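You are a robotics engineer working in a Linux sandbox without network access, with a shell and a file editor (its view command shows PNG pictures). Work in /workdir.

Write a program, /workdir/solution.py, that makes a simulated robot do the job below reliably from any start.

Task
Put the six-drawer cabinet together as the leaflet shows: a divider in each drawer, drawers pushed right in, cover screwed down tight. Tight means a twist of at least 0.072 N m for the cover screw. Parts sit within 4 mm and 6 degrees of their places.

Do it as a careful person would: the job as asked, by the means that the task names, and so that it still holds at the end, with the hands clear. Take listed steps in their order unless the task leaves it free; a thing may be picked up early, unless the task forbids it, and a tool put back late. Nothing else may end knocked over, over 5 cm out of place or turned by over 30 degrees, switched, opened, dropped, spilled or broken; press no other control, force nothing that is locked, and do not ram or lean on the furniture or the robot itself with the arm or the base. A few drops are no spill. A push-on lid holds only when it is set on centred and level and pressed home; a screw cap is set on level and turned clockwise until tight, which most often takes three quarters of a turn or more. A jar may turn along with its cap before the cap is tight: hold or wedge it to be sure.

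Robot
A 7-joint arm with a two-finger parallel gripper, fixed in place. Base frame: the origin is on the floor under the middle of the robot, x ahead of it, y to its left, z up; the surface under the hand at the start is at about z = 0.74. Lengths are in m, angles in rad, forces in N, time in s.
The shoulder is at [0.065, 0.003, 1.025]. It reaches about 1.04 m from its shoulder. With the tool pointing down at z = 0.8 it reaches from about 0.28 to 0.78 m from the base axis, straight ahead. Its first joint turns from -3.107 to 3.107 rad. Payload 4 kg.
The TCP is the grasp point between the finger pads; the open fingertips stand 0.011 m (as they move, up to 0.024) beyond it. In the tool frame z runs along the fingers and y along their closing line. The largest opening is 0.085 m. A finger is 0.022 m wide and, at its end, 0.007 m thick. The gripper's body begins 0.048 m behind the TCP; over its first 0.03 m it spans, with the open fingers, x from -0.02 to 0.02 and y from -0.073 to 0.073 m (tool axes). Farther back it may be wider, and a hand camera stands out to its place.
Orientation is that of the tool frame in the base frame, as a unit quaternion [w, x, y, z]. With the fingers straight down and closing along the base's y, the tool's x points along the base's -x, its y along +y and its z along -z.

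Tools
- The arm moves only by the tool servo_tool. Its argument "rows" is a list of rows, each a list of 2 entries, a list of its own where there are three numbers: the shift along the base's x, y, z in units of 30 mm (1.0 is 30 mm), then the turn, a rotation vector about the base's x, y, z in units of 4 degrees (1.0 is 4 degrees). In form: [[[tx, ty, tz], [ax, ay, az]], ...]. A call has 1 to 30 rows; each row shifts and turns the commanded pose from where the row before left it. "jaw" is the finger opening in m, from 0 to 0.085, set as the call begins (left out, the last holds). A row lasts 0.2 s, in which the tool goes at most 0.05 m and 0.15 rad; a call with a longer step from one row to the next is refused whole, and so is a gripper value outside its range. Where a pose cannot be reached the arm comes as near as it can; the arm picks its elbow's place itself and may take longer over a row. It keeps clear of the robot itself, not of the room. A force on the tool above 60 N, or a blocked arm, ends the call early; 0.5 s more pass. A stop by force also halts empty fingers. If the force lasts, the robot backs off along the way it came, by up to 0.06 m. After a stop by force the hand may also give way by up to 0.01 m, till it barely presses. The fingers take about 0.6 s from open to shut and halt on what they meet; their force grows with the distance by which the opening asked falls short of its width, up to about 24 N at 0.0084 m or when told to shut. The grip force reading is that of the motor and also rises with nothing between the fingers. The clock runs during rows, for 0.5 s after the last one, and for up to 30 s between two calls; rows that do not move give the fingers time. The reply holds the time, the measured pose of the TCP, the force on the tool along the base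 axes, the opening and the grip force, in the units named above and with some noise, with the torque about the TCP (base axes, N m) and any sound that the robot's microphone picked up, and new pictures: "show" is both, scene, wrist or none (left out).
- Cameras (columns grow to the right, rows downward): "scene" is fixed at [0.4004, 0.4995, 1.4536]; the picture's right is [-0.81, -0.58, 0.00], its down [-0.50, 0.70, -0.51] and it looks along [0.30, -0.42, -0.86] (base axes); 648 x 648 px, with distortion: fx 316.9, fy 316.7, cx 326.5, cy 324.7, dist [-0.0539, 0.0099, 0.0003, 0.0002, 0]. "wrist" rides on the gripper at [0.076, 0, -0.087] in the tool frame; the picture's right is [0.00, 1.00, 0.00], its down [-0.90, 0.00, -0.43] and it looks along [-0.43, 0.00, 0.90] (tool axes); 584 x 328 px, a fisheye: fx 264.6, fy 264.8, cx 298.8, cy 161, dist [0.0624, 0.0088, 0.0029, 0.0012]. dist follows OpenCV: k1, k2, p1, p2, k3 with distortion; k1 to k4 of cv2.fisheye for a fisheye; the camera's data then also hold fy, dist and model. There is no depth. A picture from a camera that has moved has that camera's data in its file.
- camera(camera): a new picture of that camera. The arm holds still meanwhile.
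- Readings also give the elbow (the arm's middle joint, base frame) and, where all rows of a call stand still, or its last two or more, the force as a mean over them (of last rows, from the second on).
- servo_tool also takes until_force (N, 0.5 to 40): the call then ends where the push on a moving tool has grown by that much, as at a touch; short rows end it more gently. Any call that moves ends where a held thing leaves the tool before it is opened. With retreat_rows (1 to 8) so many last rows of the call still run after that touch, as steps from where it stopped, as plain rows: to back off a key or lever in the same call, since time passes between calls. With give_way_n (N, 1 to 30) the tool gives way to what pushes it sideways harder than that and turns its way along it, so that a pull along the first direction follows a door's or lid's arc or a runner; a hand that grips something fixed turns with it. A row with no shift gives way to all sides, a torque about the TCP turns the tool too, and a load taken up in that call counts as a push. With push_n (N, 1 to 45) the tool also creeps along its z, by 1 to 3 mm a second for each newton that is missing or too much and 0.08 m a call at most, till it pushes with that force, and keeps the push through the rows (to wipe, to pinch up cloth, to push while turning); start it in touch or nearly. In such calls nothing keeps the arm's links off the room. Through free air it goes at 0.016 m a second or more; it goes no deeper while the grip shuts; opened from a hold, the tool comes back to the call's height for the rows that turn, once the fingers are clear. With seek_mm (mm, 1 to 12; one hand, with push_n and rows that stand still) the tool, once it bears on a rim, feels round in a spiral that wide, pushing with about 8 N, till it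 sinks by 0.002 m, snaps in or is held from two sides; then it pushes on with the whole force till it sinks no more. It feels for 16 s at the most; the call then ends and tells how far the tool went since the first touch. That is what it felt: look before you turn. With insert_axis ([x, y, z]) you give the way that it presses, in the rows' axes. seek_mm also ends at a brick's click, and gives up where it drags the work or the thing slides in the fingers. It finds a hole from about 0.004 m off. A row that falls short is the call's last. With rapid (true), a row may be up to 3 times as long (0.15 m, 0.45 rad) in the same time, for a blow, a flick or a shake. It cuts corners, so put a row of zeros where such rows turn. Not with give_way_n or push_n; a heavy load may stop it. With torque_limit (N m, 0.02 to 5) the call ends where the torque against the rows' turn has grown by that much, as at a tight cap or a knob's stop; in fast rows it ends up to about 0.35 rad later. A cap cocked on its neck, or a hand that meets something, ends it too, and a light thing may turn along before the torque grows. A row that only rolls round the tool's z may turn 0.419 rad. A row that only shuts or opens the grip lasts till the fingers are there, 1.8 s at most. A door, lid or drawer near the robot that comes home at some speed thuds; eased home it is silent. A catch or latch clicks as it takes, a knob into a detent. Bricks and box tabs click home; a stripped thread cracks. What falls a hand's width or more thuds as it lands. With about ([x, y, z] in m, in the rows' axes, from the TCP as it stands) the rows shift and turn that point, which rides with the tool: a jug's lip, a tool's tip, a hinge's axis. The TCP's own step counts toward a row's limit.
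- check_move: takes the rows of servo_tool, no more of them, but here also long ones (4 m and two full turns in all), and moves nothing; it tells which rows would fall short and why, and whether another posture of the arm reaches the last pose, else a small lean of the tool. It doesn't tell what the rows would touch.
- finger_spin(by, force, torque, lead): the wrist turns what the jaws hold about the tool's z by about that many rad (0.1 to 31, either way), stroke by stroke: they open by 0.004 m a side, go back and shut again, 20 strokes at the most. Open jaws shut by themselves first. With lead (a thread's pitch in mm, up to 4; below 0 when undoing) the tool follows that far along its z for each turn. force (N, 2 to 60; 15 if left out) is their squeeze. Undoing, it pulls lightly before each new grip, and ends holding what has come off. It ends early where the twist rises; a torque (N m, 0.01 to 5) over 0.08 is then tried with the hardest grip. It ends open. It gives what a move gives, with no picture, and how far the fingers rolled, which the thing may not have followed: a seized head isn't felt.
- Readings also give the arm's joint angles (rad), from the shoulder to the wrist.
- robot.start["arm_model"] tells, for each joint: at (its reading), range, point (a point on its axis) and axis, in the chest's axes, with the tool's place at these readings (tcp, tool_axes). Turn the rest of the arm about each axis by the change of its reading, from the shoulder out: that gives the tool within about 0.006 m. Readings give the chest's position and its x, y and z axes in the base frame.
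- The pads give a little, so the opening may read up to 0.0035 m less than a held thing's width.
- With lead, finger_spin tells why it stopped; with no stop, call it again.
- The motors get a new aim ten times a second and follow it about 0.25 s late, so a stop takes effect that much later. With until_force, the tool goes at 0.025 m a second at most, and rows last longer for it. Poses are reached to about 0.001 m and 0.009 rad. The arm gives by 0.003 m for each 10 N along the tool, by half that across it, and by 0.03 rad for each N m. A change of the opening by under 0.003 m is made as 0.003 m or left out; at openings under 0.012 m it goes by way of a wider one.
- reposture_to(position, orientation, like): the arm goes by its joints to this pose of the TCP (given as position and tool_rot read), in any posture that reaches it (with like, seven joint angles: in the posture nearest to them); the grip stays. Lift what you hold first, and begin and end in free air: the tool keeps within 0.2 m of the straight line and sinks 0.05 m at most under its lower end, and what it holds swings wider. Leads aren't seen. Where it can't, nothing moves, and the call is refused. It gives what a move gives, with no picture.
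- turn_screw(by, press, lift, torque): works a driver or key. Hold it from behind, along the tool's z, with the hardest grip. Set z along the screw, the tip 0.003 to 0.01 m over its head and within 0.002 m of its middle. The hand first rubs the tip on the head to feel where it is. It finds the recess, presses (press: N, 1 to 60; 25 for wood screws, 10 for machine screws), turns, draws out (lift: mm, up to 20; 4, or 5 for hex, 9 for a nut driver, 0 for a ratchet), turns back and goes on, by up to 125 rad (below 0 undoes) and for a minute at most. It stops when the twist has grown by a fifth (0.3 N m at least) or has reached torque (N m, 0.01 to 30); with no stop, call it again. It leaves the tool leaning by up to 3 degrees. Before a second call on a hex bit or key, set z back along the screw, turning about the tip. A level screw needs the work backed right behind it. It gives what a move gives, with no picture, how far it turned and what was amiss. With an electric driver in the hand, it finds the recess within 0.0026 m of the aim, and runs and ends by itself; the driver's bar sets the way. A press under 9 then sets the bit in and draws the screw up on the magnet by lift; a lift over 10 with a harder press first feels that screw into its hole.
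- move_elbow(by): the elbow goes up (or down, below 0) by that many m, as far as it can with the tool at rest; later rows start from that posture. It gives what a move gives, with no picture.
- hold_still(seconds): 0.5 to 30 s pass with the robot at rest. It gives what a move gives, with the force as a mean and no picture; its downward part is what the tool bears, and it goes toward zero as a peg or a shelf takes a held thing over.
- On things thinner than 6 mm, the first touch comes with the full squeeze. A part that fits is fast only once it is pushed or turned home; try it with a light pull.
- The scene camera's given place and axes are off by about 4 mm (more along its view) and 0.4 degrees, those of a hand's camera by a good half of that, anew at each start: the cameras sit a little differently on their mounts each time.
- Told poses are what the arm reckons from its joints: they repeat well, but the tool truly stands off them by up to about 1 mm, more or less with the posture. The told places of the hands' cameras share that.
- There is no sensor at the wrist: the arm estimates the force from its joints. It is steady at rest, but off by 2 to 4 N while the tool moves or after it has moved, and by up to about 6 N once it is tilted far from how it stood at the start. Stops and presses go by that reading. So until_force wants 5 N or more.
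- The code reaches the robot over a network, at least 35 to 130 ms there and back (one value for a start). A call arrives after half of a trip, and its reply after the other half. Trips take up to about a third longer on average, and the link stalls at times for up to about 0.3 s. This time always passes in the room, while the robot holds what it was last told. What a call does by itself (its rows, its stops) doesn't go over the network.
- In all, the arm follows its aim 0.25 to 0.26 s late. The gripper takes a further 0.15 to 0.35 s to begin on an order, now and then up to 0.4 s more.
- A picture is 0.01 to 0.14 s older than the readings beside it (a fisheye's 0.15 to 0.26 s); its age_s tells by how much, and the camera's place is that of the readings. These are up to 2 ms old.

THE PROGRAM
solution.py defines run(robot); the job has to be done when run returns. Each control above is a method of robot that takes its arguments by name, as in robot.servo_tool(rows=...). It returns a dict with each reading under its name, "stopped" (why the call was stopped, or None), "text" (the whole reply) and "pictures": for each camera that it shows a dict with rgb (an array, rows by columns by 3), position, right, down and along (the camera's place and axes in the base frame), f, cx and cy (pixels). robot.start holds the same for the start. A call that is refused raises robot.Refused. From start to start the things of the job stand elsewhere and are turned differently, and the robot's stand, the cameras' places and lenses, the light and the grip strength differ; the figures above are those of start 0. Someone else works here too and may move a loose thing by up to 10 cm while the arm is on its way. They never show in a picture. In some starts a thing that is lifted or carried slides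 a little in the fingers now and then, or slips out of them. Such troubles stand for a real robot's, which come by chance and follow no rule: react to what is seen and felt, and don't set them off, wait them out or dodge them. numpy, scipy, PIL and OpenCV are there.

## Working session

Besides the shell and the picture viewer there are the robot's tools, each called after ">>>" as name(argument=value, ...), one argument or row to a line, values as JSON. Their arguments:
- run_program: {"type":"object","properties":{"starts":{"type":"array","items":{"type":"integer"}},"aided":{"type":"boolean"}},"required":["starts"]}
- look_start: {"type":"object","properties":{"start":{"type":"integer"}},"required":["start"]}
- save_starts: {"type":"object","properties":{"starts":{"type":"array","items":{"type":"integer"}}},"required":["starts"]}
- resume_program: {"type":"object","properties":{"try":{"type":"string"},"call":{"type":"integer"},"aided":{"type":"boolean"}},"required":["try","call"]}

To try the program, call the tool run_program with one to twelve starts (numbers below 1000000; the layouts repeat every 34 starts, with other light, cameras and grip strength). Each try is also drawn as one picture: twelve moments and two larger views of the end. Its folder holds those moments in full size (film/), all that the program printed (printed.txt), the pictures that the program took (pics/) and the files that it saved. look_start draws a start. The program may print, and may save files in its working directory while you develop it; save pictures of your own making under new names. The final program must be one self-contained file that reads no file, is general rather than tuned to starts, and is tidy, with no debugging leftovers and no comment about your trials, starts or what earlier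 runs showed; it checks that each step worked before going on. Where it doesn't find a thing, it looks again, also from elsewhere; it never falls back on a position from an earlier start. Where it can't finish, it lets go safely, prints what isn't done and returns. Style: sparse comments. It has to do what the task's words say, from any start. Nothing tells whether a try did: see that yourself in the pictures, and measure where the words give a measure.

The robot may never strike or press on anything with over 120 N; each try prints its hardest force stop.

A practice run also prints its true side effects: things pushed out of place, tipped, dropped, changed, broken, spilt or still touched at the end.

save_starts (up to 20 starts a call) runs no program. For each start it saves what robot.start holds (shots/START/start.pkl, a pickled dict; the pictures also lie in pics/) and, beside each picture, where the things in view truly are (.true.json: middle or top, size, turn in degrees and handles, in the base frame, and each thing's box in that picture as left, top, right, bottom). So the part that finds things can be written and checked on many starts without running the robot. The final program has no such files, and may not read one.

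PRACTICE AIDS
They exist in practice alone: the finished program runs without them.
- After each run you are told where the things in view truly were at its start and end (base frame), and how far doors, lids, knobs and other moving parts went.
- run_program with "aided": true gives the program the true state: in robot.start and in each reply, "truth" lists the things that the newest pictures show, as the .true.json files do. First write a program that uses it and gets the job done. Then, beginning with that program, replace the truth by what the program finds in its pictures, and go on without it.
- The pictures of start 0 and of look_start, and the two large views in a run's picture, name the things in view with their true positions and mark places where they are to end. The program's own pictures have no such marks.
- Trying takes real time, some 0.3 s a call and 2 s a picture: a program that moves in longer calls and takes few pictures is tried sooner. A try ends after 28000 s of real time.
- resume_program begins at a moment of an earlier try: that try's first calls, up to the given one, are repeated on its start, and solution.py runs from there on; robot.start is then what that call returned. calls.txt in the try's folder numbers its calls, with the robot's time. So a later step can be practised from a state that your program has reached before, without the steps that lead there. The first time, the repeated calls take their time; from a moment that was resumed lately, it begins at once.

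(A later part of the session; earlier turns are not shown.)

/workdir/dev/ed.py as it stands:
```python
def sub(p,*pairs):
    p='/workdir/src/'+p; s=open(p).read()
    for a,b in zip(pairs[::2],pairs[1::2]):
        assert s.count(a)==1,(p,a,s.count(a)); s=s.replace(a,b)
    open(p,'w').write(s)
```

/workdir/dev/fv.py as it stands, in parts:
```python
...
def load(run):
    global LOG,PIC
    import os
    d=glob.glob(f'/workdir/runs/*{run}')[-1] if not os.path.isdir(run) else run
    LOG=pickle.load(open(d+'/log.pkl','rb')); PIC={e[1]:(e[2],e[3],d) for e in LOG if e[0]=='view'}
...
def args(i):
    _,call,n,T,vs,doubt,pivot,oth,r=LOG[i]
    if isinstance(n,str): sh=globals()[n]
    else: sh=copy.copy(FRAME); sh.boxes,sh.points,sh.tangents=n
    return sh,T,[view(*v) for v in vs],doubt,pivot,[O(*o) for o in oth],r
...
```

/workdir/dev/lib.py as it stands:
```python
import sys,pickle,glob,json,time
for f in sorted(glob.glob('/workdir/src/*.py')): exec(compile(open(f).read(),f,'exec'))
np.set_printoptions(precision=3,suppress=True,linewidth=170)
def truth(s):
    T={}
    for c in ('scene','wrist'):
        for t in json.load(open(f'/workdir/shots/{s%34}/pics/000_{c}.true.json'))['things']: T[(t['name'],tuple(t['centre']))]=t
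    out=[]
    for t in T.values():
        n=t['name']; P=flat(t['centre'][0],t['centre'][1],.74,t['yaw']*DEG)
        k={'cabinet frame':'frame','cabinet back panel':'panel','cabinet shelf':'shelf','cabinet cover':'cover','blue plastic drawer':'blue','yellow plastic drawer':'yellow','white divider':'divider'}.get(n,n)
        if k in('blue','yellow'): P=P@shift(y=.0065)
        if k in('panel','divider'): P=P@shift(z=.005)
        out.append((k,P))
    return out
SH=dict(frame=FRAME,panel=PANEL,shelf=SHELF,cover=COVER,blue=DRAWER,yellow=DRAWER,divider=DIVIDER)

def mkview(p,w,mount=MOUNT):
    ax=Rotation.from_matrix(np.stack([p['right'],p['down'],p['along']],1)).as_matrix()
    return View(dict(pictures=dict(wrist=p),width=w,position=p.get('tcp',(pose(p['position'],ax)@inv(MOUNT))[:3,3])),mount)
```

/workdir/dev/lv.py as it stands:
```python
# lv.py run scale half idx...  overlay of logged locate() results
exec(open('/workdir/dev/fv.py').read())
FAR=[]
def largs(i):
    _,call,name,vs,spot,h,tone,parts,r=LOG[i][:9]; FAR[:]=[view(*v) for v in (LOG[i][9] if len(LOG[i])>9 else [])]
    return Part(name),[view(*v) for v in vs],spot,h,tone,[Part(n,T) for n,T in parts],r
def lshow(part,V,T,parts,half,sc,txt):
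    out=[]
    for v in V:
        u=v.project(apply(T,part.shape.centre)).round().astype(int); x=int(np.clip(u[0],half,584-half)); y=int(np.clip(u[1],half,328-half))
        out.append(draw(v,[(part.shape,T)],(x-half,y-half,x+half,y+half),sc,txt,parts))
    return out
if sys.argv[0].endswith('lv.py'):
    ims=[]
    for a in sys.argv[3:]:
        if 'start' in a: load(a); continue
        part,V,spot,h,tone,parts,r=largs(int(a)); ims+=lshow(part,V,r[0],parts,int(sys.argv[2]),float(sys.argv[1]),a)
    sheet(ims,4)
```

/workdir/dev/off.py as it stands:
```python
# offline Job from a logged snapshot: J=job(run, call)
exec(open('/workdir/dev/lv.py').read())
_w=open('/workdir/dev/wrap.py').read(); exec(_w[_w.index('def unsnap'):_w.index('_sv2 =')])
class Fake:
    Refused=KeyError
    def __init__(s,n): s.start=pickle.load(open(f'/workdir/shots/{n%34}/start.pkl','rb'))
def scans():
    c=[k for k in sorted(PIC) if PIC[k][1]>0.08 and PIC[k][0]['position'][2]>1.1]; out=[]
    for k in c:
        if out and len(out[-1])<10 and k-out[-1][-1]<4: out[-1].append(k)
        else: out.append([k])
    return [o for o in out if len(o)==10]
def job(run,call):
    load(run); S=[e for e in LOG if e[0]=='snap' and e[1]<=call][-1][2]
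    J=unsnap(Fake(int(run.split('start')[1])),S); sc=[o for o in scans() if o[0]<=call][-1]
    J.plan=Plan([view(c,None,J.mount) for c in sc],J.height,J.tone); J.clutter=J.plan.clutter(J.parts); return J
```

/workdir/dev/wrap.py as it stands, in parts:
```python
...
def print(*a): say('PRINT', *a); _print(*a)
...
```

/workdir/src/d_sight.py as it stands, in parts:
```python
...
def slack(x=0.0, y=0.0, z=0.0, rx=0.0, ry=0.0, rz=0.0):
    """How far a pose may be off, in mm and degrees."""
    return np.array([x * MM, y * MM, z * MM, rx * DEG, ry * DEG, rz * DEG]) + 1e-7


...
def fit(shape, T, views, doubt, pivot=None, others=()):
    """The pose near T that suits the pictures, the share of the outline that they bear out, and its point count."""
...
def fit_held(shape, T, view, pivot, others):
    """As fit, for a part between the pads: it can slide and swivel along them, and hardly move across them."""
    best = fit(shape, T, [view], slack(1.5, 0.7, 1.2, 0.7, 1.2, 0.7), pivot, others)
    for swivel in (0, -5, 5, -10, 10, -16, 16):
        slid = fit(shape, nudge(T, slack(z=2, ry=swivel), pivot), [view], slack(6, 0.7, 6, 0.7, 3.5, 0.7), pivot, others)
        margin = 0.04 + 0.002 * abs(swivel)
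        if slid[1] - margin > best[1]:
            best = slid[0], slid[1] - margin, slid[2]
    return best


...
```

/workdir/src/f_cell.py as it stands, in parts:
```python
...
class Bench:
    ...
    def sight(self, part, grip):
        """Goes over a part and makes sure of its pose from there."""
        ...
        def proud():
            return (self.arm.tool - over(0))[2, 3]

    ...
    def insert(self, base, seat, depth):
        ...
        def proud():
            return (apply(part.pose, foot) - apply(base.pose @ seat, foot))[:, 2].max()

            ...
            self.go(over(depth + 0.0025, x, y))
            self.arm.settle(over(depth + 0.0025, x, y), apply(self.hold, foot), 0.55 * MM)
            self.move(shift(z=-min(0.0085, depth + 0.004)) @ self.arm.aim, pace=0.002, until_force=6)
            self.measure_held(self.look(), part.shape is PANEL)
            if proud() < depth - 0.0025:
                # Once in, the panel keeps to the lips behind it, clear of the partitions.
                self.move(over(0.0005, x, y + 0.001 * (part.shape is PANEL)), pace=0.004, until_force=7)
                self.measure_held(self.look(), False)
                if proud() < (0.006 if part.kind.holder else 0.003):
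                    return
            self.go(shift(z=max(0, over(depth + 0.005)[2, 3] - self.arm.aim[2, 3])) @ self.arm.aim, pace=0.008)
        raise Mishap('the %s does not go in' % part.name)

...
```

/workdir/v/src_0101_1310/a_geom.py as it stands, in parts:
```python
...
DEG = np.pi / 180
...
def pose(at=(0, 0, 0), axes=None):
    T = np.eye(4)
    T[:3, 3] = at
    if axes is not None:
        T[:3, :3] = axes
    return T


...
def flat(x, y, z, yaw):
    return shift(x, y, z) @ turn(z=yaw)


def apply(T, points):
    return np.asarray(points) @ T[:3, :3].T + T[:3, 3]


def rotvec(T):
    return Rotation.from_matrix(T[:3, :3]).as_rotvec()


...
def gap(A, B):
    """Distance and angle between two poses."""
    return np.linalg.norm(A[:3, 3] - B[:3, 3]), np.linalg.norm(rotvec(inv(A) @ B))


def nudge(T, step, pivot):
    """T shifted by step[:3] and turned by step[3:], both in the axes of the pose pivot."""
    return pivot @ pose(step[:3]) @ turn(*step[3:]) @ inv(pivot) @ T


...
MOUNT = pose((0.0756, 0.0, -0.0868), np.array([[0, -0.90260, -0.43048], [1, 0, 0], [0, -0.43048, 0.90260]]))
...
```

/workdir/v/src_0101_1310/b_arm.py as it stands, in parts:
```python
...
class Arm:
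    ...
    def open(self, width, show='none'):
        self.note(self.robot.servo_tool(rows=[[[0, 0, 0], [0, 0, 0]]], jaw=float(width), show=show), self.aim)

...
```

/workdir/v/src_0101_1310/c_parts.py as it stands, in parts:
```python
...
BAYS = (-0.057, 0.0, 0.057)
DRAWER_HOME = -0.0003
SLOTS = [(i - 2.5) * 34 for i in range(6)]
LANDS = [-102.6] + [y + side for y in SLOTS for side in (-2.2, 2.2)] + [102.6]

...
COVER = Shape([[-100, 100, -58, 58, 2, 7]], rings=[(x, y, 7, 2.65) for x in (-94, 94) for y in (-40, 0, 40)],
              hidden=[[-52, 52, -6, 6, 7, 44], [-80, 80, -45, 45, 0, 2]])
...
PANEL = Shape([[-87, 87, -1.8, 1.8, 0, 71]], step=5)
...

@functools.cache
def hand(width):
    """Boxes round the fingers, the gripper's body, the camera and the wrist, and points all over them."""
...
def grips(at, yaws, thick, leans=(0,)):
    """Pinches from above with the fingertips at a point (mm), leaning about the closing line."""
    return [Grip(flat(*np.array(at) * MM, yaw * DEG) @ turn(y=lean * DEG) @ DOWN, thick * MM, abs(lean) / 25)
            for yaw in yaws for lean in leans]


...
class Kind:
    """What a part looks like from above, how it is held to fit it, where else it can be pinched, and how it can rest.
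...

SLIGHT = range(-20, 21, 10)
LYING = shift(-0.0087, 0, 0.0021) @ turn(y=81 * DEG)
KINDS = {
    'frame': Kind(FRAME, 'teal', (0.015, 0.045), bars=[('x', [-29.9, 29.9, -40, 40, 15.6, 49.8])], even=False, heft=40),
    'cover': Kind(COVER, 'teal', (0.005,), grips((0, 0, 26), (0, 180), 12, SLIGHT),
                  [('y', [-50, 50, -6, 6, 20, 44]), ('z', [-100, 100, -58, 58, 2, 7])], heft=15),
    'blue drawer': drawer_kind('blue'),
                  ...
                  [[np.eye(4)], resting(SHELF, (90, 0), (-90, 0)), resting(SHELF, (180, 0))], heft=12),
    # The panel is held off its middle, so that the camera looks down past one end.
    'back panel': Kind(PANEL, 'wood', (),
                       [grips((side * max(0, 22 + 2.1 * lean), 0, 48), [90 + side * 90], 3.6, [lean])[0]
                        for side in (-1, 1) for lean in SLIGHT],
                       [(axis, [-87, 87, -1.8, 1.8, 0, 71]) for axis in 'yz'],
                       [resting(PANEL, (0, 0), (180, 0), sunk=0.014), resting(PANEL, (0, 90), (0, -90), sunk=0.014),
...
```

```bash
cd /workdir; cat > /tmp/t.py <<'EOF'
exec(open('/workdir/dev/off.py').read())
load('038_start25'); first=1
for e in LOG:
    if e[0]=='truth' and (24<e[1]<52 or 145<e[1]<192):
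        d={t['name']:t for t in e[2]}
        if 'cabinet back panel' in d and 'cabinet frame' in d:
            p,f=d['cabinet back panel'],d['cabinet frame']
            if first: print(p); first=0
            k=[k for k in p if 'yaw' in k or 'deg' in k][0]; m=[k for k in p if 'cent' in k or 'midd' in k][0]
            F=flat(*f[m],f[k]*DEG); print(e[1],(apply(inv(F),p[m])*1e3).round(1),round(p[k]-f[k],1),f[m],f[k])
EOF
python /tmp/t.py | cut -c1-300
```

```text
{'name': 'cabinet back panel', 'centre': [0.548, -0.179, 0.781], 'size': [0.174, 0.004, 0.071], 'yaw': -89.0, 'tilt': 0, 'foot_top_z': [0.745, 0.816]}
25 [ 22.3 266.1  -5. ] 73.0 [0.487, 0.081, 0.786] -162.0
26 [ 22.3 266.1  15. ] 73.0 [0.487, 0.081, 0.786] -162.0
27 [ 0.9 51.2 99. ] 180.0 [0.487, 0.081, 0.786] -162.0
28 [-0.1 51.5 69. ] 180.0 [0.487, 0.081, 0.786] -162.0
29 [-0.1 51.5 67. ] 180.0 [0.487, 0.081, 0.786] -162.0
30 [ 0.9 51.2 67. ] 180.0 [0.487, 0.081, 0.786] -162.0
31 [ 0.9 51.2 67. ] 180.0 [0.487, 0.081, 0.786] -162.0
32 [ 0.9 51.2 67. ] 180.0 [0.487, 0.081, 0.786] -162.0
33 [ 0.9 51.2 67. ] 180.0 [0.487, 0.081, 0.786] -162.0
34 [ 0.9 51.2 67. ] 180.0 [0.487, 0.081, 0.786] -162.0
35 [ 0.9 51.2 58. ] 180.0 [0.487, 0.081, 0.786] -162.0
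36 [ 0.9 51.2 58. ] 180.0 [0.487, 0.081, 0.786] -162.0
37 [ 0.9 51.2  6. ] 180.0 [0.487, 0.081, 0.786] -162.0
38 [ 0.9 51.2  6. ] 180.0 [0.487, 0.081, 0.786] -162.0
39 [ 1.2 52.2 69. ] 180.0 [0.487, 0.081, 0.786] -162.0
40 [ 0.9 51.2 99. ] 180.0 [0.487, 0.081, 0.786] -162.0
41 [ 0.9 51.2 69. ] 180.0 [0.487, 0.081, 0.786] -162.0
42 [ 0.9 51.2 66. ] 180.0 [0.487, 0.081, 0.786] -162.0
43 [ 0.9 51.2 66. ] 180.0 [0.487, 0.081, 0.786] -162.0
44 [-0.1 51.5 67. ] 180.0 [0.487, 0.081, 0.786] -162.0
45 [-0.1 51.5 67. ] 180.0 [0.487, 0.081, 0.786] -162.0
46 [ 0.9 51.2 66. ] 180.0 [0.487, 0.081, 0.786] -162.0
47 [ 0.9 51.2 58. ] 180.0 [0.487, 0.081, 0.786] -162.0
48 [ 0.9 51.2 58. ] 180.0 [0.487, 0.081, 0.786] -162.0
49 [ 1.2 52.2  6. ] 180.0 [0.487, 0.081, 0.786] -162.0
50 [ 1.2 52.2  6. ] 180.0 [0.487, 0.081, 0.786] -162.0
51 [ 1.2 52.2 69. ] 180.0 [0.487, 0.081, 0.786] -162.0
146 [ 21.7 267.4  -5. ] 73.0 [0.487, 0.08, 0.786] -162.0
147 [ 21.7 267.4  30. ] 73.0 [0.487, 0.08, 0.786] -162.0
148 [ -0.7  49.6 115. ] 180.0 [0.487, 0.08, 0.786] -162.0
149 [-1.6 50.  84. ] 180.0 [0.487, 0.08, 0.786] -162.0
150 [-1.6 50.  82. ] 180.0 [0.487, 0.08, 0.786] -162.0
151 [-1.6 50.  82. ] 180.0 [0.487, 0.08, 0.786] -162.0
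152 [-1.6 50.  82. ] 180.0 [0.487, 0.08, 0.786] -162.0
153 [-0.4 50.6 81. ] 180.0 [0.487, 0.08, 0.786] -162.0
154 [-0.4 50.6 81. ] 180.0 [0.487, 0.08, 0.786] -162.0
155 [-0.4 50.6 82. ] 180.0 [0.487, 0.08, 0.786] -162.0
156 [-0.4 50.6 82. ] 180.0 [0.487, 0.08, 0.786] -162.0
157 [-1.3 50.9 81. ] 180.0 [0.487, 0.08, 0.786] -162.0
158 [-1.3 50.9 77. ] 180.0 [0.487, 0.08, 0.786] -162.0
159 [-1.3 50.9 77. ] 180.0 [0.487, 0.08, 0.786] -162.0
160 [-1.3 50.9 84. ] 180.0 [0.487, 0.08, 0.786] -162.0
161 [ -0.4  50.6 114. ] 180.0 [0.487, 0.08, 0.786] -162.0
162 [-0.4 50.6 84. ] 180.0 [0.487, 0.08, 0.786] -162.0
163 [-1.3 50.9 81. ] 180.0 [0.487, 0.08, 0.786] -162.0
164 [-1.3 50.9 81. ] 180.0 [0.487, 0.08, 0.786] -162.0
165 [-0.4 50.6 81. ] 180.0 [0.487, 0.08, 0.786] -162.0
166 [-1.  51.9 76. ] 180.0 [0.487, 0.08, 0.786] -162.0
167 [-1.  51.9 76. ] 180.0 [0.487, 0.08, 0.786] -162.0
168 [-1.3 50.9 83. ] 180.0 [0.487, 0.08, 0.786] -162.0
169 [ -0.4  50.6 114. ] 180.0 [0.487, 0.08, 0.786] -162.0
170 [-0.4 50.6 83. ] 180.0 [0.487, 0.08, 0.786] -162.0
171 [-0.1 51.5 81. ] 180.0 [0.487, 0.08, 0.786] -162.0
172 [-1.3 50.9 81. ] 180.0 [0.487, 0.08, 0.786] -162.0
173 [-1.  51.9 76. ] 180.0 [0.487, 0.08, 0.786] -162.0
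174 [-1.  51.9 76. ] 180.0 [0.487, 0.08, 0.786] -162.0
175 [-0.1 51.5 83. ] 180.0 [0.487, 0.08, 0.786] -162.0
176 [ -0.4  50.6 113. ] 180.0 [0.487, 0.08, 0.786] -162.0
177 [-0.4 50.6 83. ] 180.0 [0.487, 0.08, 0.786] -162.0
178 [-0.1 51.5 81. ] 180.0 [0.487, 0.08, 0.786] -162.0
179 [ 0.6 50.3 80. ] 180.0 [0.487, 0.08, 0.786] -162.0
180 [ 0.6 50.3 81. ] 180.0 [0.487, 0.08, 0.786] -162.0
181 [ 0.6 50.3 81. ] 180.0 [0.487, 0.08, 0.786] -162.0
182 [ 0.6 50.3 81. ] 180.0 [0.487, 0.08, 0.786] -162.0
183 [ 0.9 51.2 81. ] 180.0 [0.487, 0.08, 0.786] -162.0
184 [ 0.9 51.2 81. ] 180.0 [0.487, 0.08, 0.786] -162.0
185 [ 0.6 50.3 82. ] 180.0 [0.487, 0.08, 0.786] -162.0
186 [ 0.9 51.2 72. ] 180.0 [0.487, 0.08, 0.786] -162.0
187 [ 0.9 51.2 73. ] 180.0 [0.487, 0.08, 0.786] -162.0
188 [ 0.9 51.2  7. ] 180.0 [0.487, 0.08, 0.786] -162.0
189 [ 0.9 51.2  7. ] 180.0 [0.487, 0.08, 0.786] -162.0
190 [ 0.9 51.2  5. ] 180.0 [0.487, 0.08, 0.786] -162.0
191 [ 0.9 51.2  5. ] 180.0 [0.487, 0.08, 0.786] -162.0
```

```bash
cd /workdir; awk '$1>=368 && $1<=432' runs/038_start22/log.txt | cut -c1-90 | grep -v whole | head -70; cat > /tmp/t.py <<'EOF'
exec(open('/workdir/dev/off.py').read())
load('038_start22'); last=None
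for e in LOG:
    if e[0]=='truth' and (372<e[1]<432):
        d={t['name']:t for t in e[2]}
        if 'cabinet cover' in d:
            p=d['cabinet cover']; f=d.get('cabinet frame',{}); s=(p['centre'],p['yaw'],p['tilt'],p['foot_top_z'][0],f.get('centre'),f.get('yaw'))
            if s!=last and p['centre'][2]<0.862: print(e[1],*s)
            last=s
EOF
python /tmp/t.py | head -40
```

```text
 369   904    fit 1182 COVER (0.4 -0.3 0.2 | -0.0 -0.0 -0.1) 0.92/233
 372   909    HELD 1190 COVER (-0.1 0.4 0.3 | -0.6 0.0 -0.0) 0.95/131
 373   911 insert frame  
 374   916    HELD 1196 COVER (4.8 -0.1 0.0 | 0.0 -0.1 0.1) 0.86/106
 374   916    fit 1198 FRAME (-0.2 -0.0 -0.0 | -0.0 -0.0 -0.0) 0.83/268
 375   922    HELD 1202 COVER (0.5 0.1 0.1 | -0.1 0.1 -0.1) 0.96/107
 386   931    settle 1.40 -> 0.81 in 10
 387   933   touch row 5: z138.3
 388   934    HELD 1230 COVER (0.2 -0.2 -0.0 | 0.2 -0.1 -0.0) 0.99/103
 390   939    HELD 1236 COVER (0.0 0.2 0.3 | -0.2 0.2 -0.2) 0.95/104
 390   939    fit 1238 FRAME (-0.1 -0.0 -0.0 | -0.0 -0.0 -0.0) 0.83/264
 391   944    HELD 1242 COVER (-0.3 -0.2 2.4 | 0.2 -0.3 0.2) 0.95/113
 392   945    settle 0.44 -> 0.44 in 0
 393   947   touch row 5: z141.2
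 394   948    HELD 1250 COVER (0.1 -0.2 0.1 | 0.2 0.2 0.0) 0.96/112
 396   953    HELD 1256 COVER (0.5 -0.0 -0.5 | 0.0 0.1 -0.4) 0.81/110
 396   953    fit 1258 FRAME (-0.1 -0.1 -0.0 | -0.0 -0.0 -0.0) 0.85/264
 397   958    HELD 1262 COVER (1.9 0.6 3.2 | -0.6 -0.8 0.4) 0.91/114
 401   961    settle 1.63 -> 0.29 in 3
 402   963   touch row 5: z143.5
 403   964    HELD 1276 COVER (0.0 -0.4 -0.1 | 0.3 -0.2 -0.0) 0.98/114
 405   970    HELD 1282 COVER (-0.1 0.1 0.1 | -0.1 0.0 -0.1) 0.90/114
 405   970    fit 1284 FRAME (-0.1 -0.1 -0.0 | -0.0 -0.0 -0.0) 0.81/270
 406   975    HELD 1288 COVER (0.1 -0.1 -0.1 | 0.1 -0.1 0.1) 0.98/114
 407   976    settle 0.33 -> 0.33 in 0
 409   978    HELD 1296 COVER (-0.0 -0.1 -0.1 | 0.1 -0.6 -0.0) 0.95/117
 411   984    HELD 1302 COVER (0.2 0.0 -0.2 | -0.0 -0.1 -0.1) 0.88/117
 411   984    fit 1304 FRAME (-0.1 -0.1 -0.0 | 0.0 -0.0 -0.0) 0.81/268
 412   989    HELD 1308 COVER (-0.1 -0.1 0.1 | 0.1 -0.0 0.1) 0.95/117
 413   990    settle 0.53 -> 0.53 in 0
 414   992   touch row 5: z143.7
 415   993    HELD 1316 COVER (-7.3 -0.1 -0.1 | 0.1 0.1 0.0) 0.95/144
 417   998    HELD 1322 COVER (-0.1 -0.0 -0.1 | 0.0 -0.0 0.1) 0.93/145
 417   998    fit 1324 FRAME (-0.2 -0.0 -0.0 | -0.0 -0.0 -0.0) 0.83/277
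 418  1004    HELD 1328 COVER (0.2 0.0 0.1 | -0.1 -0.0 -0.1) 0.99/144
 429  1013    settle 1.34 -> 1.15 in 10
 431  1015    HELD 1356 COVER (0.0 -0.1 -0.1 | 0.1 -0.1 0.1) 0.95/145
373 [0.546, -0.079, 0.797] 89.0 1 0.774 [0.689, -0.038, 0.786] 98.0
375 [0.689, -0.033, 0.858] 98.0 1 0.835 [0.689, -0.038, 0.786] 98.0
376 [0.689, -0.032, 0.855] 98.0 1 0.832 [0.689, -0.038, 0.786] 98.0
377 [0.688, -0.032, 0.855] 97.0 1 0.832 [0.689, -0.038, 0.786] 98.0
378 [0.688, -0.032, 0.856] 97.0 1 0.833 [0.689, -0.038, 0.786] 98.0
379 [0.689, -0.032, 0.856] 97.0 1 0.833 [0.689, -0.038, 0.786] 98.0
381 [0.689, -0.033, 0.856] 98.0 0 0.833 [0.689, -0.038, 0.786] 98.0
382 [0.689, -0.032, 0.856] 98.0 0 0.833 [0.689, -0.038, 0.786] 98.0
383 [0.689, -0.032, 0.855] 98.0 1 0.831 [0.689, -0.038, 0.786] 98.0
384 [0.689, -0.032, 0.855] 97.0 1 0.832 [0.689, -0.038, 0.786] 98.0
385 [0.688, -0.033, 0.856] 97.0 1 0.833 [0.689, -0.038, 0.786] 98.0
386 [0.688, -0.033, 0.855] 97.0 1 0.832 [0.689, -0.038, 0.786] 98.0
387 [0.689, -0.033, 0.852] 98.0 0 0.829 [0.689, -0.038, 0.786] 98.0
388 [0.689, -0.033, 0.852] 97.0 0 0.829 [0.689, -0.038, 0.786] 98.0
389 [0.688, -0.032, 0.858] 98.0 0 0.835 [0.689, -0.038, 0.786] 98.0
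391 [0.689, -0.032, 0.855] 98.0 0 0.832 [0.689, -0.038, 0.786] 98.0
392 [0.688, -0.032, 0.854] 98.0 1 0.831 [0.689, -0.038, 0.786] 98.0
393 [0.689, -0.033, 0.852] 98.0 0 0.829 [0.689, -0.038, 0.786] 98.0
394 [0.689, -0.033, 0.852] 98.0 0 0.83 [0.689, -0.038, 0.786] 98.0
395 [0.688, -0.033, 0.857] 98.0 0 0.835 [0.689, -0.038, 0.786] 98.0
397 [0.688, -0.033, 0.855] 98.0 2 0.83 [0.689, -0.038, 0.786] 98.0
398 [0.687, -0.032, 0.855] 98.0 1 0.832 [0.689, -0.038, 0.786] 98.0
399 [0.688, -0.031, 0.855] 98.0 1 0.832 [0.689, -0.038, 0.786] 98.0
401 [0.687, -0.03, 0.854] 98.0 1 0.831 [0.689, -0.038, 0.786] 98.0
402 [0.688, -0.03, 0.851] 98.0 0 0.829 [0.689, -0.038, 0.786] 98.0
403 [0.688, -0.03, 0.852] 98.0 0 0.829 [0.689, -0.038, 0.786] 98.0
404 [0.688, -0.031, 0.858] 98.0 0 0.835 [0.689, -0.038, 0.786] 98.0
406 [0.688, -0.031, 0.858] 98.0 0 0.835 [0.689, -0.038, 0.786] 98.0
407 [0.688, -0.029, 0.854] 98.0 0 0.831 [0.689, -0.038, 0.786] 98.0
408 [0.688, -0.03, 0.85] 98.0 1 0.826 [0.689, -0.038, 0.786] 98.0
410 [0.687, -0.03, 0.858] 98.0 1 0.834 [0.689, -0.038, 0.786] 98.0
412 [0.688, -0.03, 0.858] 98.0 0 0.835 [0.689, -0.038, 0.786] 98.0
413 [0.688, -0.031, 0.855] 98.0 0 0.833 [0.689, -0.038, 0.786] 98.0
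414 [0.688, -0.031, 0.852] 98.0 0 0.829 [0.689, -0.038, 0.786] 98.0
416 [0.688, -0.031, 0.857] 98.0 0 0.835 [0.689, -0.038, 0.786] 98.0
418 [0.689, -0.037, 0.857] 98.0 0 0.835 [0.689, -0.038, 0.786] 98.0
419 [0.69, -0.037, 0.855] 98.0 0 0.832 [0.689, -0.038, 0.786] 98.0
422 [0.69, -0.037, 0.855] 98.0 0 0.833 [0.689, -0.038, 0.786] 98.0
423 [0.69, -0.037, 0.856] 98.0 0 0.833 [0.689, -0.038, 0.786] 98.0
425 [0.69, -0.037, 0.855] 98.0 0 0.833 [0.689, -0.038, 0.786] 98.0
```

```bash
cd /workdir; python dev/fv.py 038_start22 1.3 2 full 1190 1202 1288 1316
```

```text
(no output)
```

View /workdir/v/a.png

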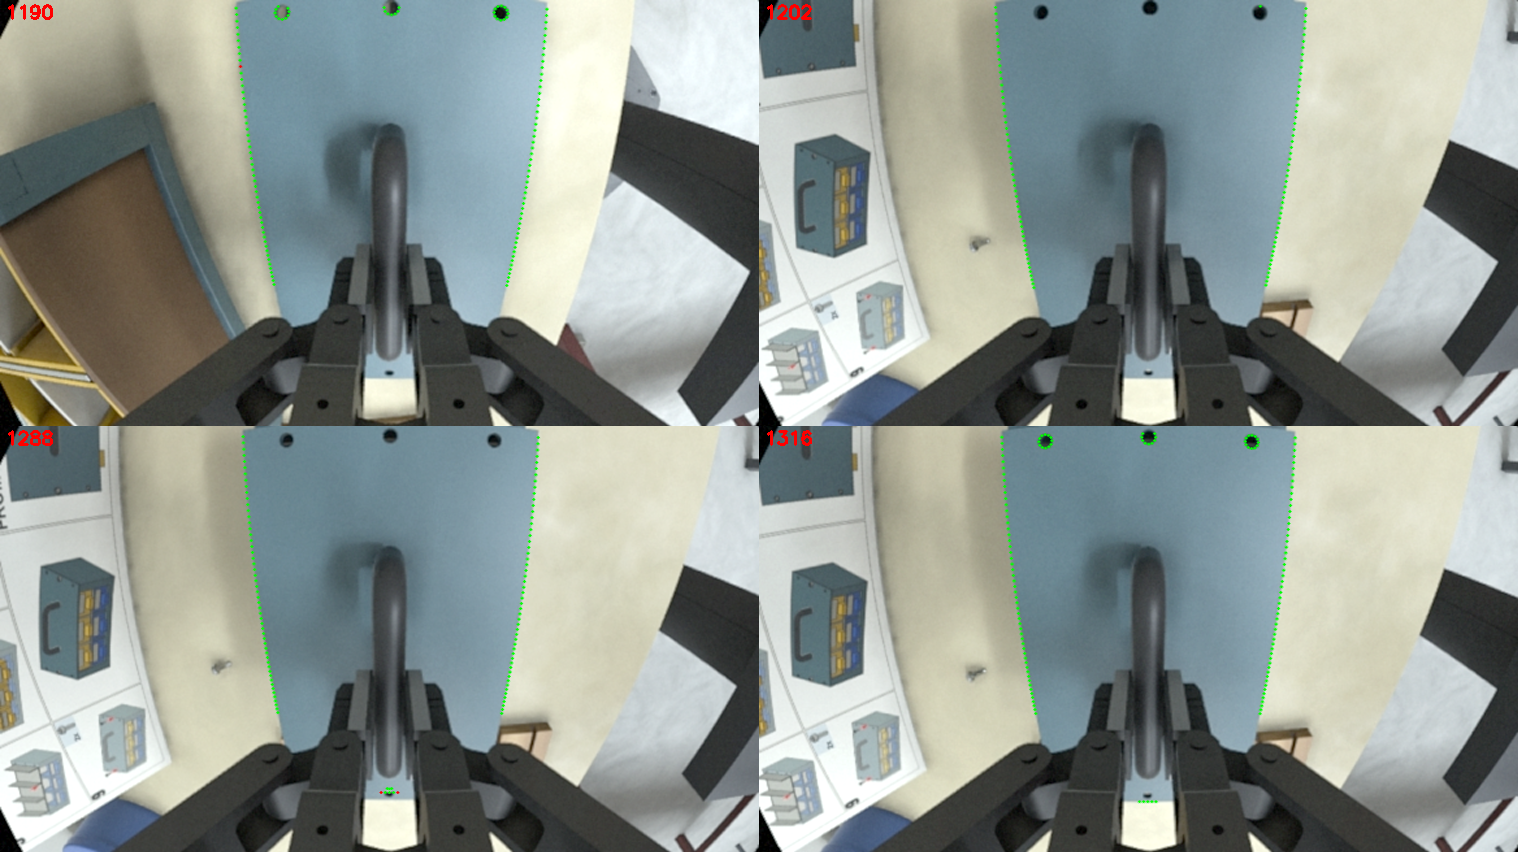

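```bash
cd /workdir; cat > /tmp/t.py <<'EOF'
exec(open('/workdir/dev/off.py').read())
def fh2(shape, T, view, pivot, others):
    options=[(0,fit(shape, T, [view], slack(1.5, 0.7, 1.2, 0.7, 1.2, 0.7), pivot, others))]
    for swivel in (0, -5, 5, -10, 10, -16, 16):
        options.append((0.04+0.002*abs(swivel), fit(shape, nudge(T, slack(z=2, ry=swivel), pivot), [view], slack(6, 0.7, 6, 0.7, 3.5, 0.7), pivot, others)))
    return [(m,r[0],r[1],r[2]) for m,r in options]
out=[]
for run in sys.argv[2:]:
    load(run); tr=None
    for i,e in enumerate(LOG):
        if e[0]=='fit' and e[5] is None:
            sh,T,vs,_,pv,oth,r=args(i)
            D=inv(pv)@r[0]@inv(T)@pv
            if e[2]=='COVER' or np.linalg.norm(D[:3,3])>0.002 or gap(D,np.eye(4))[1]>0.04 or i%12==0:
                out.append((run,i,e[1],e[2],T,pv,fh2(sh,T,vs[0],pv,oth)))
pickle.dump(out,open(sys.argv[1],'wb'))
EOF
(python /tmp/t.py /tmp/h1.pkl $(cd runs; ls -d 038* 036*start1[56]) &
python /tmp/t.py /tmp/h2.pkl $(cd runs; ls -d 037* 036*start1[78]); wait); cat > /tmp/u.py <<'EOF'
exec(open('/workdir/dev/off.py').read())
H=pickle.load(open('/tmp/h1.pkl','rb'))+pickle.load(open('/tmp/h2.pkl','rb')); print(len(H))
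six=lambda D:'(%.1f %.1f %.1f|%.1f)'%(*(D[:3,3]*1e3),rotvec(D)[1]/DEG)
for run,i,c,n,T,pv,O_ in H:
    old=max(O_,key=lambda o:o[2]-o[0]); new=max(O_,key=lambda o:(o[2]-o[0]-0.35)*o[3])
    f=lambda o:six(inv(pv)@o[1]@inv(T)@pv)+' %.2f/%d'%o[2:]
    big=np.abs(apply(old[1]-new[1],globals()[n].corners)).max()>0.0012
    if big or np.abs(apply(old[1]-T,globals()[n].corners)).max()>0.004: print(run[:3],run[-2:],i,c,n,'stay',f(O_[0]),'old',f(old),*(['NEW',f(new)] if big else []))
for lean in SLIGHT:
    r=[]
    for x in (0,8,16,24,32):
        g=grips((-x,0,26),[0],12,[lean])[0]; p=apply(inv(g.pose@MOUNT),[(-0.0967,0,0.007)])[0]; r.append(round(161+264.8*np.arctan2(p[1],p[2])))
    print(lean,r)
EOF
python /tmp/u.py
```

```text
166
036 15 516 176 DRAWER stay (1.3 -0.1 1.1|1.9) 0.38/275 old (0.0 -0.1 7.2|-0.8) 0.74/275
036 15 1126 366 DRAWER stay (-2.1 -1.1 -0.1|0.9) 0.57/237 old (-3.0 -0.0 5.5|-0.4) 0.80/254
036 15 1505 480 COVER stay (-0.0 -0.8 1.0|0.4) 0.65/97 old (-0.0 -0.0 4.3|-0.1) 0.98/100
038 22 791 252 DRAWER stay (1.1 0.1 1.9|1.7) 0.50/271 old (0.2 -0.1 6.5|-1.8) 0.74/270
038 22 1196 374 COVER stay (-0.1 -0.1 0.0|-0.1) 0.85/132 old (4.8 -0.1 0.0|-0.1) 0.91/106 NEW (-0.1 -0.1 0.0|-0.1) 0.85/132
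038 22 1202 375 COVER stay (0.5 0.1 0.1|0.1) 0.96/107 old (0.5 0.1 0.1|0.1) 0.96/107 NEW (-4.7 -0.1 0.1|0.0) 0.99/131
038 22 1250 394 COVER stay (0.1 -0.2 0.1|0.2) 0.96/112 old (0.1 -0.2 0.1|0.2) 0.96/112 NEW (-5.0 -0.2 0.1|0.1) 0.99/135
038 22 1262 397 COVER stay (-0.0 -0.0 0.1|0.0) 0.49/114 old (1.9 0.6 3.2|-0.8) 0.96/114
038 22 1296 409 COVER stay (-0.0 -0.1 -0.1|-0.6) 0.95/117 old (-0.0 -0.1 -0.1|-0.6) 0.95/117 NEW (-7.1 -0.1 -0.3|-0.7) 0.95/144
038 22 1302 411 COVER stay (0.2 0.0 -0.2|-0.1) 0.88/117 old (0.2 0.0 -0.2|-0.1) 0.88/117 NEW (-7.3 0.0 -0.3|-0.0) 0.86/144
038 22 1308 412 COVER stay (-0.1 -0.1 0.1|-0.0) 0.95/117 old (-0.1 -0.1 0.1|-0.0) 0.95/117 NEW (-7.4 -0.1 -0.1|0.0) 0.99/144
038 22 1316 415 COVER stay (0.1 -0.1 0.0|0.1) 0.94/117 old (-7.3 -0.1 -0.1|0.1) 0.99/144
036 17 467 159 DRAWER stay (1.0 -0.2 1.4|2.1) 0.38/267 old (0.3 -0.2 6.4|-1.0) 0.76/272
036 17 1050 342 DRAWER stay (0.7 -0.1 0.4|0.3) 0.36/267 old (-0.0 -0.2 6.7|0.1) 0.84/267
037 19 757 233 DRAWER stay (1.9 0.1 1.5|-0.3) 0.59/269 old (-0.3 0.1 6.4|0.7) 0.79/267
037 19 1107 338 COVER stay (-0.0 0.9 0.1|0.4) 0.79/109 old (0.2 -0.4 6.0|0.9) 0.97/114
037 24 129 41 DRAWER stay (2.2 -0.1 1.2|-1.2) 0.59/273 old (0.4 0.1 5.4|-0.6) 0.80/268
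037 24 697 213 DRAWER stay (0.5 0.1 0.9|-0.4) 0.32/252 old (-0.4 -0.2 7.9|0.1) 0.82/260
-20 [-16, 5, 26, 45, 64]
-10 [-10, 8, 27, 45, 62]
0 [1, 17, 33, 49, 65]
10 [14, 28, 42, 57, 72]
20 [29, 41, 54, 67, 80]
```

```bash
cd /workdir; cat > /tmp/e.py <<'EOF'
exec(open('/workdir/dev/ed.py').read())
sub('d_sight.py', '''    best = fit(shape, T, [view], slack(1.5, 0.7, 1.2, 0.7, 1.2, 0.7), pivot, others)
    for swivel in (0, -5, 5, -10, 10, -16, 16):
        slid = fit(shape, nudge(T, slack(z=2, ry=swivel), pivot), [view], slack(6, 0.7, 6, 0.7, 3.5, 0.7), pivot, others)
        margin = 0.04 + 0.002 * abs(swivel)
        if slid[1] - margin > best[1]:
            best = slid[0], slid[1] - margin, slid[2]
    return best
''', '''    options = [fit(shape, T, [view], slack(1.5, 0.7, 1.2, 0.7, 1.2, 0.7), pivot, others)]
    for swivel in (0, -5, 5, -10, 10, -16, 16):
        slid, share, count = fit(shape, nudge(T, slack(z=2, ry=swivel), pivot), [view], slack(6, 0.7, 6, 0.7, 3.5, 0.7), pivot, others)
        options.append((slid, share - 0.04 - 0.002 * abs(swivel), count))
    return max(options, key=lambda option: (option[1] - 0.3) * option[2])
''')
sub('c_parts.py', '''    'cover': Kind(COVER, 'teal', (0.005,), grips((0, 0, 26), (0, 180), 12, SLIGHT),
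''', '''    'cover': Kind(COVER, 'teal', (0.005,), off_middle(26, 12, lambda lean: 8 - 0.4 * lean),
''', '''    # The panel is held off its middle, so that the camera looks down past one end.
    'back panel': Kind(PANEL, 'wood', (),
                       [grips((side * max(0, 22 + 2.1 * lean), 0, 48), [90 + side * 90], 3.6, [lean])[0]
                        for side in (-1, 1) for lean in SLIGHT],
''', '''    'back panel': Kind(PANEL, 'wood', (), off_middle(48, 3.6, lambda lean: max(0, 22 + 2.1 * lean)),
''', '''@functools.cache
def pinches(kind):''', '''def off_middle(z, thick, offset):
    """Pinches on a long part, moved toward one end so that the camera has that end in sight."""
    return [grips((side * offset(lean), 0, z), [90 + side * 90], thick, [lean])[0] for side in (-1, 1) for lean in SLIGHT]


@functools.cache
def pinches(kind):''', '''SLIGHT = range(-20, 21, 10)
LYING''', '''LYING''', '''DRAWER_HOME = -0.0003
''', '''DRAWER_HOME = -0.0003
SLIGHT = range(-20, 21, 10)
''')
sub('f_cell.py', '''                if proud() < (0.006 if part.kind.holder else 0.003):
''', '''                # A plate may have slid down in the fingers unseen; this deep, it can only stand on the floor.
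                if proud() < (0.38 * depth if part.kind.holder else 0.003):
''')
EOF
python /tmp/e.py; V=0 ./build.sh dev
```

```text
2142 solution.py
```

>>> run_program(
  starts=[29,30,31,33,1,2],
  aided=true,
)

```text
start 29: the program ran to its end; ended at 1932 s after 555 calls; force stops 0; side effects: none; picture: runs/039_start29/film.png
truly, at the start (base frame, m): cabinet frame middle [0.58, 0.002, 0.786], turned -63.0 degrees; cabinet back panel middle [0.547, -0.27, 0.78], turned -82.0 degrees; cabinet shelf middle [0.665, -0.236, 0.758], turned -99.0 degrees; blue plastic drawer middle [0.464, 0.27, 0.756], turned -87.0 degrees; white divider middle [0.416, 0.189, 0.758], turned -93.0 degrees; blue plastic drawer middle [0.561, 0.536, 0.756], turned 88.0 degrees; white divider middle [0.45, 0.187, 0.758], turned -93.0 degrees; blue plastic drawer middle [0.612, 0.358, 0.756], turned -93.0 degrees; white divider middle [0.484, 0.185, 0.758], turned -93.0 degrees; yellow plastic drawer middle [0.474, 0.411, 0.756], turned -63.0 degrees; white divider middle [0.518, 0.183, 0.758], turned -93.0 degrees; yellow plastic drawer middle [0.622, 0.279, 0.756], turned -83.0 degrees; white divider middle [0.552, 0.181, 0.758], turned -93.0 degrees; yellow plastic drawer middle [0.666, 0.46, 0.756], turned 94.0 degrees; white divider middle [0.586, 0.179, 0.758], turned -93.0 degrees; cabinet cover middle [0.441, -0.241, 0.762], turned -92.0 degrees
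truly, at the end (base frame, m): cabinet frame middle [0.579, 0.002, 0.786], turned -63.0 degrees; cabinet shelf middle [0.577, 0.001, 0.808], turned -62.0 degrees; blue plastic drawer middle [0.547, 0.05, 0.772], turned -63.0 degrees; blue plastic drawer middle [0.599, -0.051, 0.772], turned -63.0 degrees; blue plastic drawer middle [0.573, -0.001, 0.772], turned -63.0 degrees; yellow plastic drawer middle [0.547, 0.049, 0.81], turned -63.0 degrees; yellow plastic drawer middle [0.573, -0.001, 0.81], turned -62.0 degrees; yellow plastic drawer middle [0.6, -0.052, 0.81], turned -62.0 degrees; cabinet cover middle [0.579, 0.002, 0.848], turned -63.0 degrees; cover screw middle [0.623, -0.082, 0.827], turned -134.0 degrees; slotted divider block middle [0.52, 0.183, 0.747], turned -93.0 degrees; slotted panel block middle [0.546, -0.271, 0.75], turned -82.0 degrees; leaflet middle [0.882, 0.09, 0.873], turned -97.0 degrees
The cabinet is assembled.

start 30: the program ran to its end; ended at 1918 s after 583 calls; force stops 0; side effects: none; picture: runs/039_start30/film.png
truly, at the start (base frame, m): cabinet frame middle [0.459, 0.104, 0.786], turned 165.0 degrees; cabinet back panel middle [0.555, -0.083, 0.78], turned -97.0 degrees; cabinet shelf middle [0.69, 0.074, 0.758], turned 171.0 degrees; blue plastic drawer middle [0.455, 0.344, 0.756], turned -89.0 degrees; white divider middle [0.398, 0.232, 0.758], turned -86.0 degrees; blue plastic drawer middle [0.479, 0.604, 0.756], turned -116.0 degrees; white divider middle [0.432, 0.235, 0.758], turned -86.0 degrees; blue plastic drawer middle [0.643, 0.45, 0.756], turned -94.0 degrees; white divider middle [0.466, 0.237, 0.758], turned -86.0 degrees; yellow plastic drawer middle [0.43, 0.424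, 0.756], turned -95.0 degrees; white divider middle [0.5, 0.24, 0.758], turned -86.0 degrees; yellow plastic drawer middle [0.682, 0.366, 0.756], turned -82.0 degrees; white divider middle [0.534, 0.242, 0.758], turned -86.0 degrees; yellow plastic drawer middle [0.707, 0.552, 0.756], turned -128.0 degrees; white divider middle [0.568, 0.245, 0.758], turned -86.0 degrees; cabinet cover middle [0.432, -0.149, 0.762], turned -86.0 degrees
truly, at the end (base frame, m): cabinet frame middle [0.459, 0.104, 0.786], turned 165.0 degrees; cabinet shelf middle [0.459, 0.107, 0.808], turned 166.0 degrees; blue plastic drawer middle [0.517, 0.097, 0.772], turned 166.0 degrees; blue plastic drawer middle [0.406, 0.125, 0.772], turned 165.0 degrees; blue plastic drawer middle [0.462, 0.111, 0.772], turned 165.0 degrees; yellow plastic drawer middle [0.461, 0.111, 0.81], turned 166.0 degrees; yellow plastic drawer middle [0.515, 0.096, 0.81], turned 166.0 degrees; yellow plastic drawer middle [0.406, 0.125, 0.81], turned 165.0 degrees; cabinet cover middle [0.459, 0.104, 0.848], turned -14.0 degrees; cover screw middle [0.55, 0.08, 0.827], turned -120.0 degrees; slotted panel block middle [0.555, -0.083, 0.75], turned -97.0 degrees; green screwdriver middle [0.632, -0.213, 0.755], turned -4.0 degrees; slotted divider block middle [0.503, 0.24, 0.747], turned -86.0 degrees
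The cabinet is assembled.

start 31: the program ran to its end; ended at 1813 s after 581 calls; force stops 0; side effects: none; picture: runs/039_start31/film.png
truly, at the start (base frame, m): cabinet frame middle [0.722, 0.024, 0.786], turned -85.0 degrees; cabinet back panel middle [0.599, -0.175, 0.78], turned -90.0 degrees; cabinet shelf middle [0.715, -0.193, 0.758], turned -102.0 degrees; blue plastic drawer middle [0.497, 0.297, 0.756], turned -86.0 degrees; white divider middle [0.528, 0.178, 0.758], turned -82.0 degrees; blue plastic drawer middle [0.488, 0.52, 0.756], turned 11.0 degrees; white divider middle [0.562, 0.183, 0.758], turned -82.0 degrees; blue plastic drawer middle [0.744, 0.398, 0.756], turned -96.0 degrees; white divider middle [0.596, 0.187, 0.758], turned -82.0 degrees; yellow plastic drawer middle [0.53, 0.392, 0.756], turned -108.0 degrees; white divider middle [0.629, 0.192, 0.758], turned -82.0 degrees; yellow plastic drawer middle [0.637, 0.303, 0.756], turned -90.0 degrees; white divider middle [0.663, 0.197, 0.758], turned -82.0 degrees; yellow plastic drawer middle [0.766, 0.534, 0.756], turned -145.0 degrees; white divider middle [0.697, 0.202, 0.758], turned -82.0 degrees; cabinet cover middle [0.493, -0.204, 0.762], turned -96.0 degrees
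truly, at the end (base frame, m): cabinet frame middle [0.69, 0.024, 0.786], turned -85.0 degrees; cabinet shelf middle [0.688, 0.024, 0.808], turned -85.0 degrees; blue plastic drawer middle [0.683, 0.024, 0.772], turned -85.0 degrees; blue plastic drawer middle [0.678, 0.08, 0.772], turned -84.0 degrees; blue plastic drawer middle [0.688, -0.032, 0.772], turned -85.0 degrees; yellow plastic drawer middle [0.683, 0.024, 0.81], turned -85.0 degrees; yellow plastic drawer middle [0.678, 0.079, 0.81], turned -85.0 degrees; yellow plastic drawer middle [0.688, -0.033, 0.81], turned -85.0 degrees; cabinet cover middle [0.69, 0.024, 0.848], turned -85.0 degrees; cover screw middle [0.681, 0.118, 0.827], turned -71.0 degrees; cover screw middle [0.698, -0.07, 0.827], turned -126.0 degrees; slotted panel block middle [0.599, -0.175, 0.75], turned -90.0 degrees; slotted divider block middle [0.633, 0.193, 0.747], turned -82.0 degrees
The cabinet is assembled.

start 33: the program ran to its end; ended at 1931 s after 612 calls; force stops 0; side effects: none; picture: runs/039_start33/film.png
truly, at the start (base frame, m): cabinet frame middle [0.504, -0.044, 0.786], turned 1.0 degrees; cabinet back panel middle [0.619, -0.23, 0.78], turned -84.0 degrees; cabinet shelf middle [0.745, -0.021, 0.758], turned 70.0 degrees; blue plastic drawer middle [0.481, 0.259, 0.756], turned -96.0 degrees; white divider middle [0.484, 0.146, 0.758], turned -87.0 degrees; blue plastic drawer middle [0.556, 0.508, 0.756], turned -27.0 degrees; white divider middle [0.518, 0.148, 0.758], turned -87.0 degrees; blue plastic drawer middle [0.648, 0.339, 0.756], turned -92.0 degrees; white divider middle [0.552, 0.15, 0.758], turned -87.0 degrees; yellow plastic drawer middle [0.507, 0.374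, 0.756], turned -86.0 degrees; white divider middle [0.586, 0.152, 0.758], turned -87.0 degrees; yellow plastic drawer middle [0.62, 0.258, 0.756], turned -83.0 degrees; white divider middle [0.62, 0.154, 0.758], turned -87.0 degrees; yellow plastic drawer middle [0.724, 0.453, 0.756], turned -149.0 degrees; white divider middle [0.654, 0.156, 0.758], turned -87.0 degrees; cabinet cover middle [0.497, -0.245, 0.762], turned -87.0 degrees
truly, at the end (base frame, m): cabinet frame middle [0.505, -0.045, 0.786], turned 1.0 degrees; cabinet back panel middle [0.503, 0.007, 0.791], turned 1.0 degrees; cabinet cover middle [0.505, -0.044, 0.848], turned 1.0 degrees; slotted divider block middle [0.587, 0.149, 0.747], turned -88.0 degrees; slotted panel block middle [0.618, -0.23, 0.75], turned -83.0 degrees
The cabinet is assembled.

start 1: the program ran to its end; ended at 2972 s after 926 calls; force stops 0; side effects: none; picture: runs/039_start1/film.png
truly, at the start (base frame, m): cabinet frame middle [0.571, -0.048, 0.786], turned 87.0 degrees; cabinet back panel middle [0.5, -0.283, 0.78], turned -92.0 degrees; cabinet shelf middle [0.632, -0.304, 0.758], turned -58.0 degrees; blue plastic drawer middle [0.42, 0.225, 0.756], turned -84.0 degrees; white divider middle [0.378, 0.138, 0.758], turned -92.0 degrees; blue plastic drawer middle [0.418, 0.411, 0.756], turned -57.0 degrees; white divider middle [0.412, 0.137, 0.758], turned -92.0 degrees; blue plastic drawer middle [0.572, 0.297, 0.756], turned -96.0 degrees; white divider middle [0.446, 0.136, 0.758], turned -92.0 degrees; yellow plastic drawer middle [0.403, 0.301, 0.756], turned -92.0 degrees; white divider middle [0.48, 0.135, 0.758], turned -92.0 degrees; yellow plastic drawer middle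 [0.569, 0.218, 0.756], turned -90.0 degrees; white divider middle [0.514, 0.134, 0.758], turned -92.0 degrees; yellow plastic drawer middle [0.597, 0.446, 0.756], turned 100.0 degrees; white divider middle [0.548, 0.133, 0.758], turned -92.0 degrees; cabinet cover middle [0.377, -0.164, 0.762], turned -107.0 degrees
truly, at the end (base frame, m): cabinet frame middle [0.571, -0.048, 0.786], turned 87.0 degrees; cabinet back panel middle [0.519, -0.045, 0.791], turned -93.0 degrees; cabinet cover middle [0.572, -0.048, 0.848], turned -93.0 degrees; cover screw middle [0.567, -0.142, 0.827], turned -27.0 degrees; slotted divider block middle [0.483, 0.135, 0.747], turned -92.0 degrees; leaflet middle [0.85, -0.002, 0.873], turned -94.0 degrees; slotted panel block middle [0.5, -0.283, 0.75], turned -92.0 degrees
The cabinet is assembled.

start 2: the program ran to its end; ended at 1936 s after 670 calls; force stops 0; side effects: none; picture: runs/039_start2/film.png
truly, at the start (base frame, m): cabinet frame middle [0.597, 0.009, 0.786], turned -152.0 degrees; cabinet back panel middle [0.536, -0.246, 0.78], turned -91.0 degrees; cabinet shelf middle [0.646, -0.247, 0.758], turned -85.0 degrees; blue plastic drawer middle [0.438, 0.269, 0.756], turned 105.0 degrees; white divider middle [0.425, 0.173, 0.758], turned -88.0 degrees; blue plastic drawer middle [0.441, 0.497, 0.756], turned 170.0 degrees; white divider middle [0.459, 0.175, 0.758], turned -88.0 degrees; blue plastic drawer middle [0.704, 0.366, 0.756], turned -91.0 degrees; white divider middle [0.493, 0.176, 0.758], turned -88.0 degrees; yellow plastic drawer middle [0.487, 0.358, 0.756], turned -82.0 degrees; white divider middle [0.527, 0.178, 0.758], turned -88.0 degrees; yellow plastic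 drawer middle [0.697, 0.28, 0.756], turned -92.0 degrees; white divider middle [0.561, 0.179, 0.758], turned -88.0 degrees; yellow plastic drawer middle [0.617, 0.483, 0.756], turned -70.0 degrees; white divider middle [0.595, 0.18, 0.758], turned -88.0 degrees; cabinet cover middle [0.432, -0.259, 0.762], turned -86.0 degrees
truly, at the end (base frame, m): cabinet frame middle [0.598, 0.009, 0.786], turned -152.0 degrees; cabinet shelf middle [0.598, 0.01, 0.808], turned -152.0 degrees; blue plastic drawer middle [0.644, 0.042, 0.772], turned -152.0 degrees; blue plastic drawer middle [0.545, -0.011, 0.772], turned -152.0 degrees; blue plastic drawer middle [0.595, 0.015, 0.772], turned -152.0 degrees; yellow plastic drawer middle [0.644, 0.042, 0.81], turned -152.0 degrees; yellow plastic drawer middle [0.595, 0.016, 0.81], turned -152.0 degrees; yellow plastic drawer middle [0.545, -0.011, 0.81], turned -152.0 degrees; cabinet cover middle [0.598, 0.009, 0.848], turned 28.0 degrees; cover screw middle [0.681, 0.053, 0.827], turned -66.0 degrees; slotted divider block middle [0.53, 0.178, 0.747], turned -88.0 degrees; slotted panel block middle [0.536, -0.246, 0.75], turned -91.0 degrees; leaflet middle [0.894, 0.044, 0.873], turned -96.0 degrees
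The cabinet is assembled.
```

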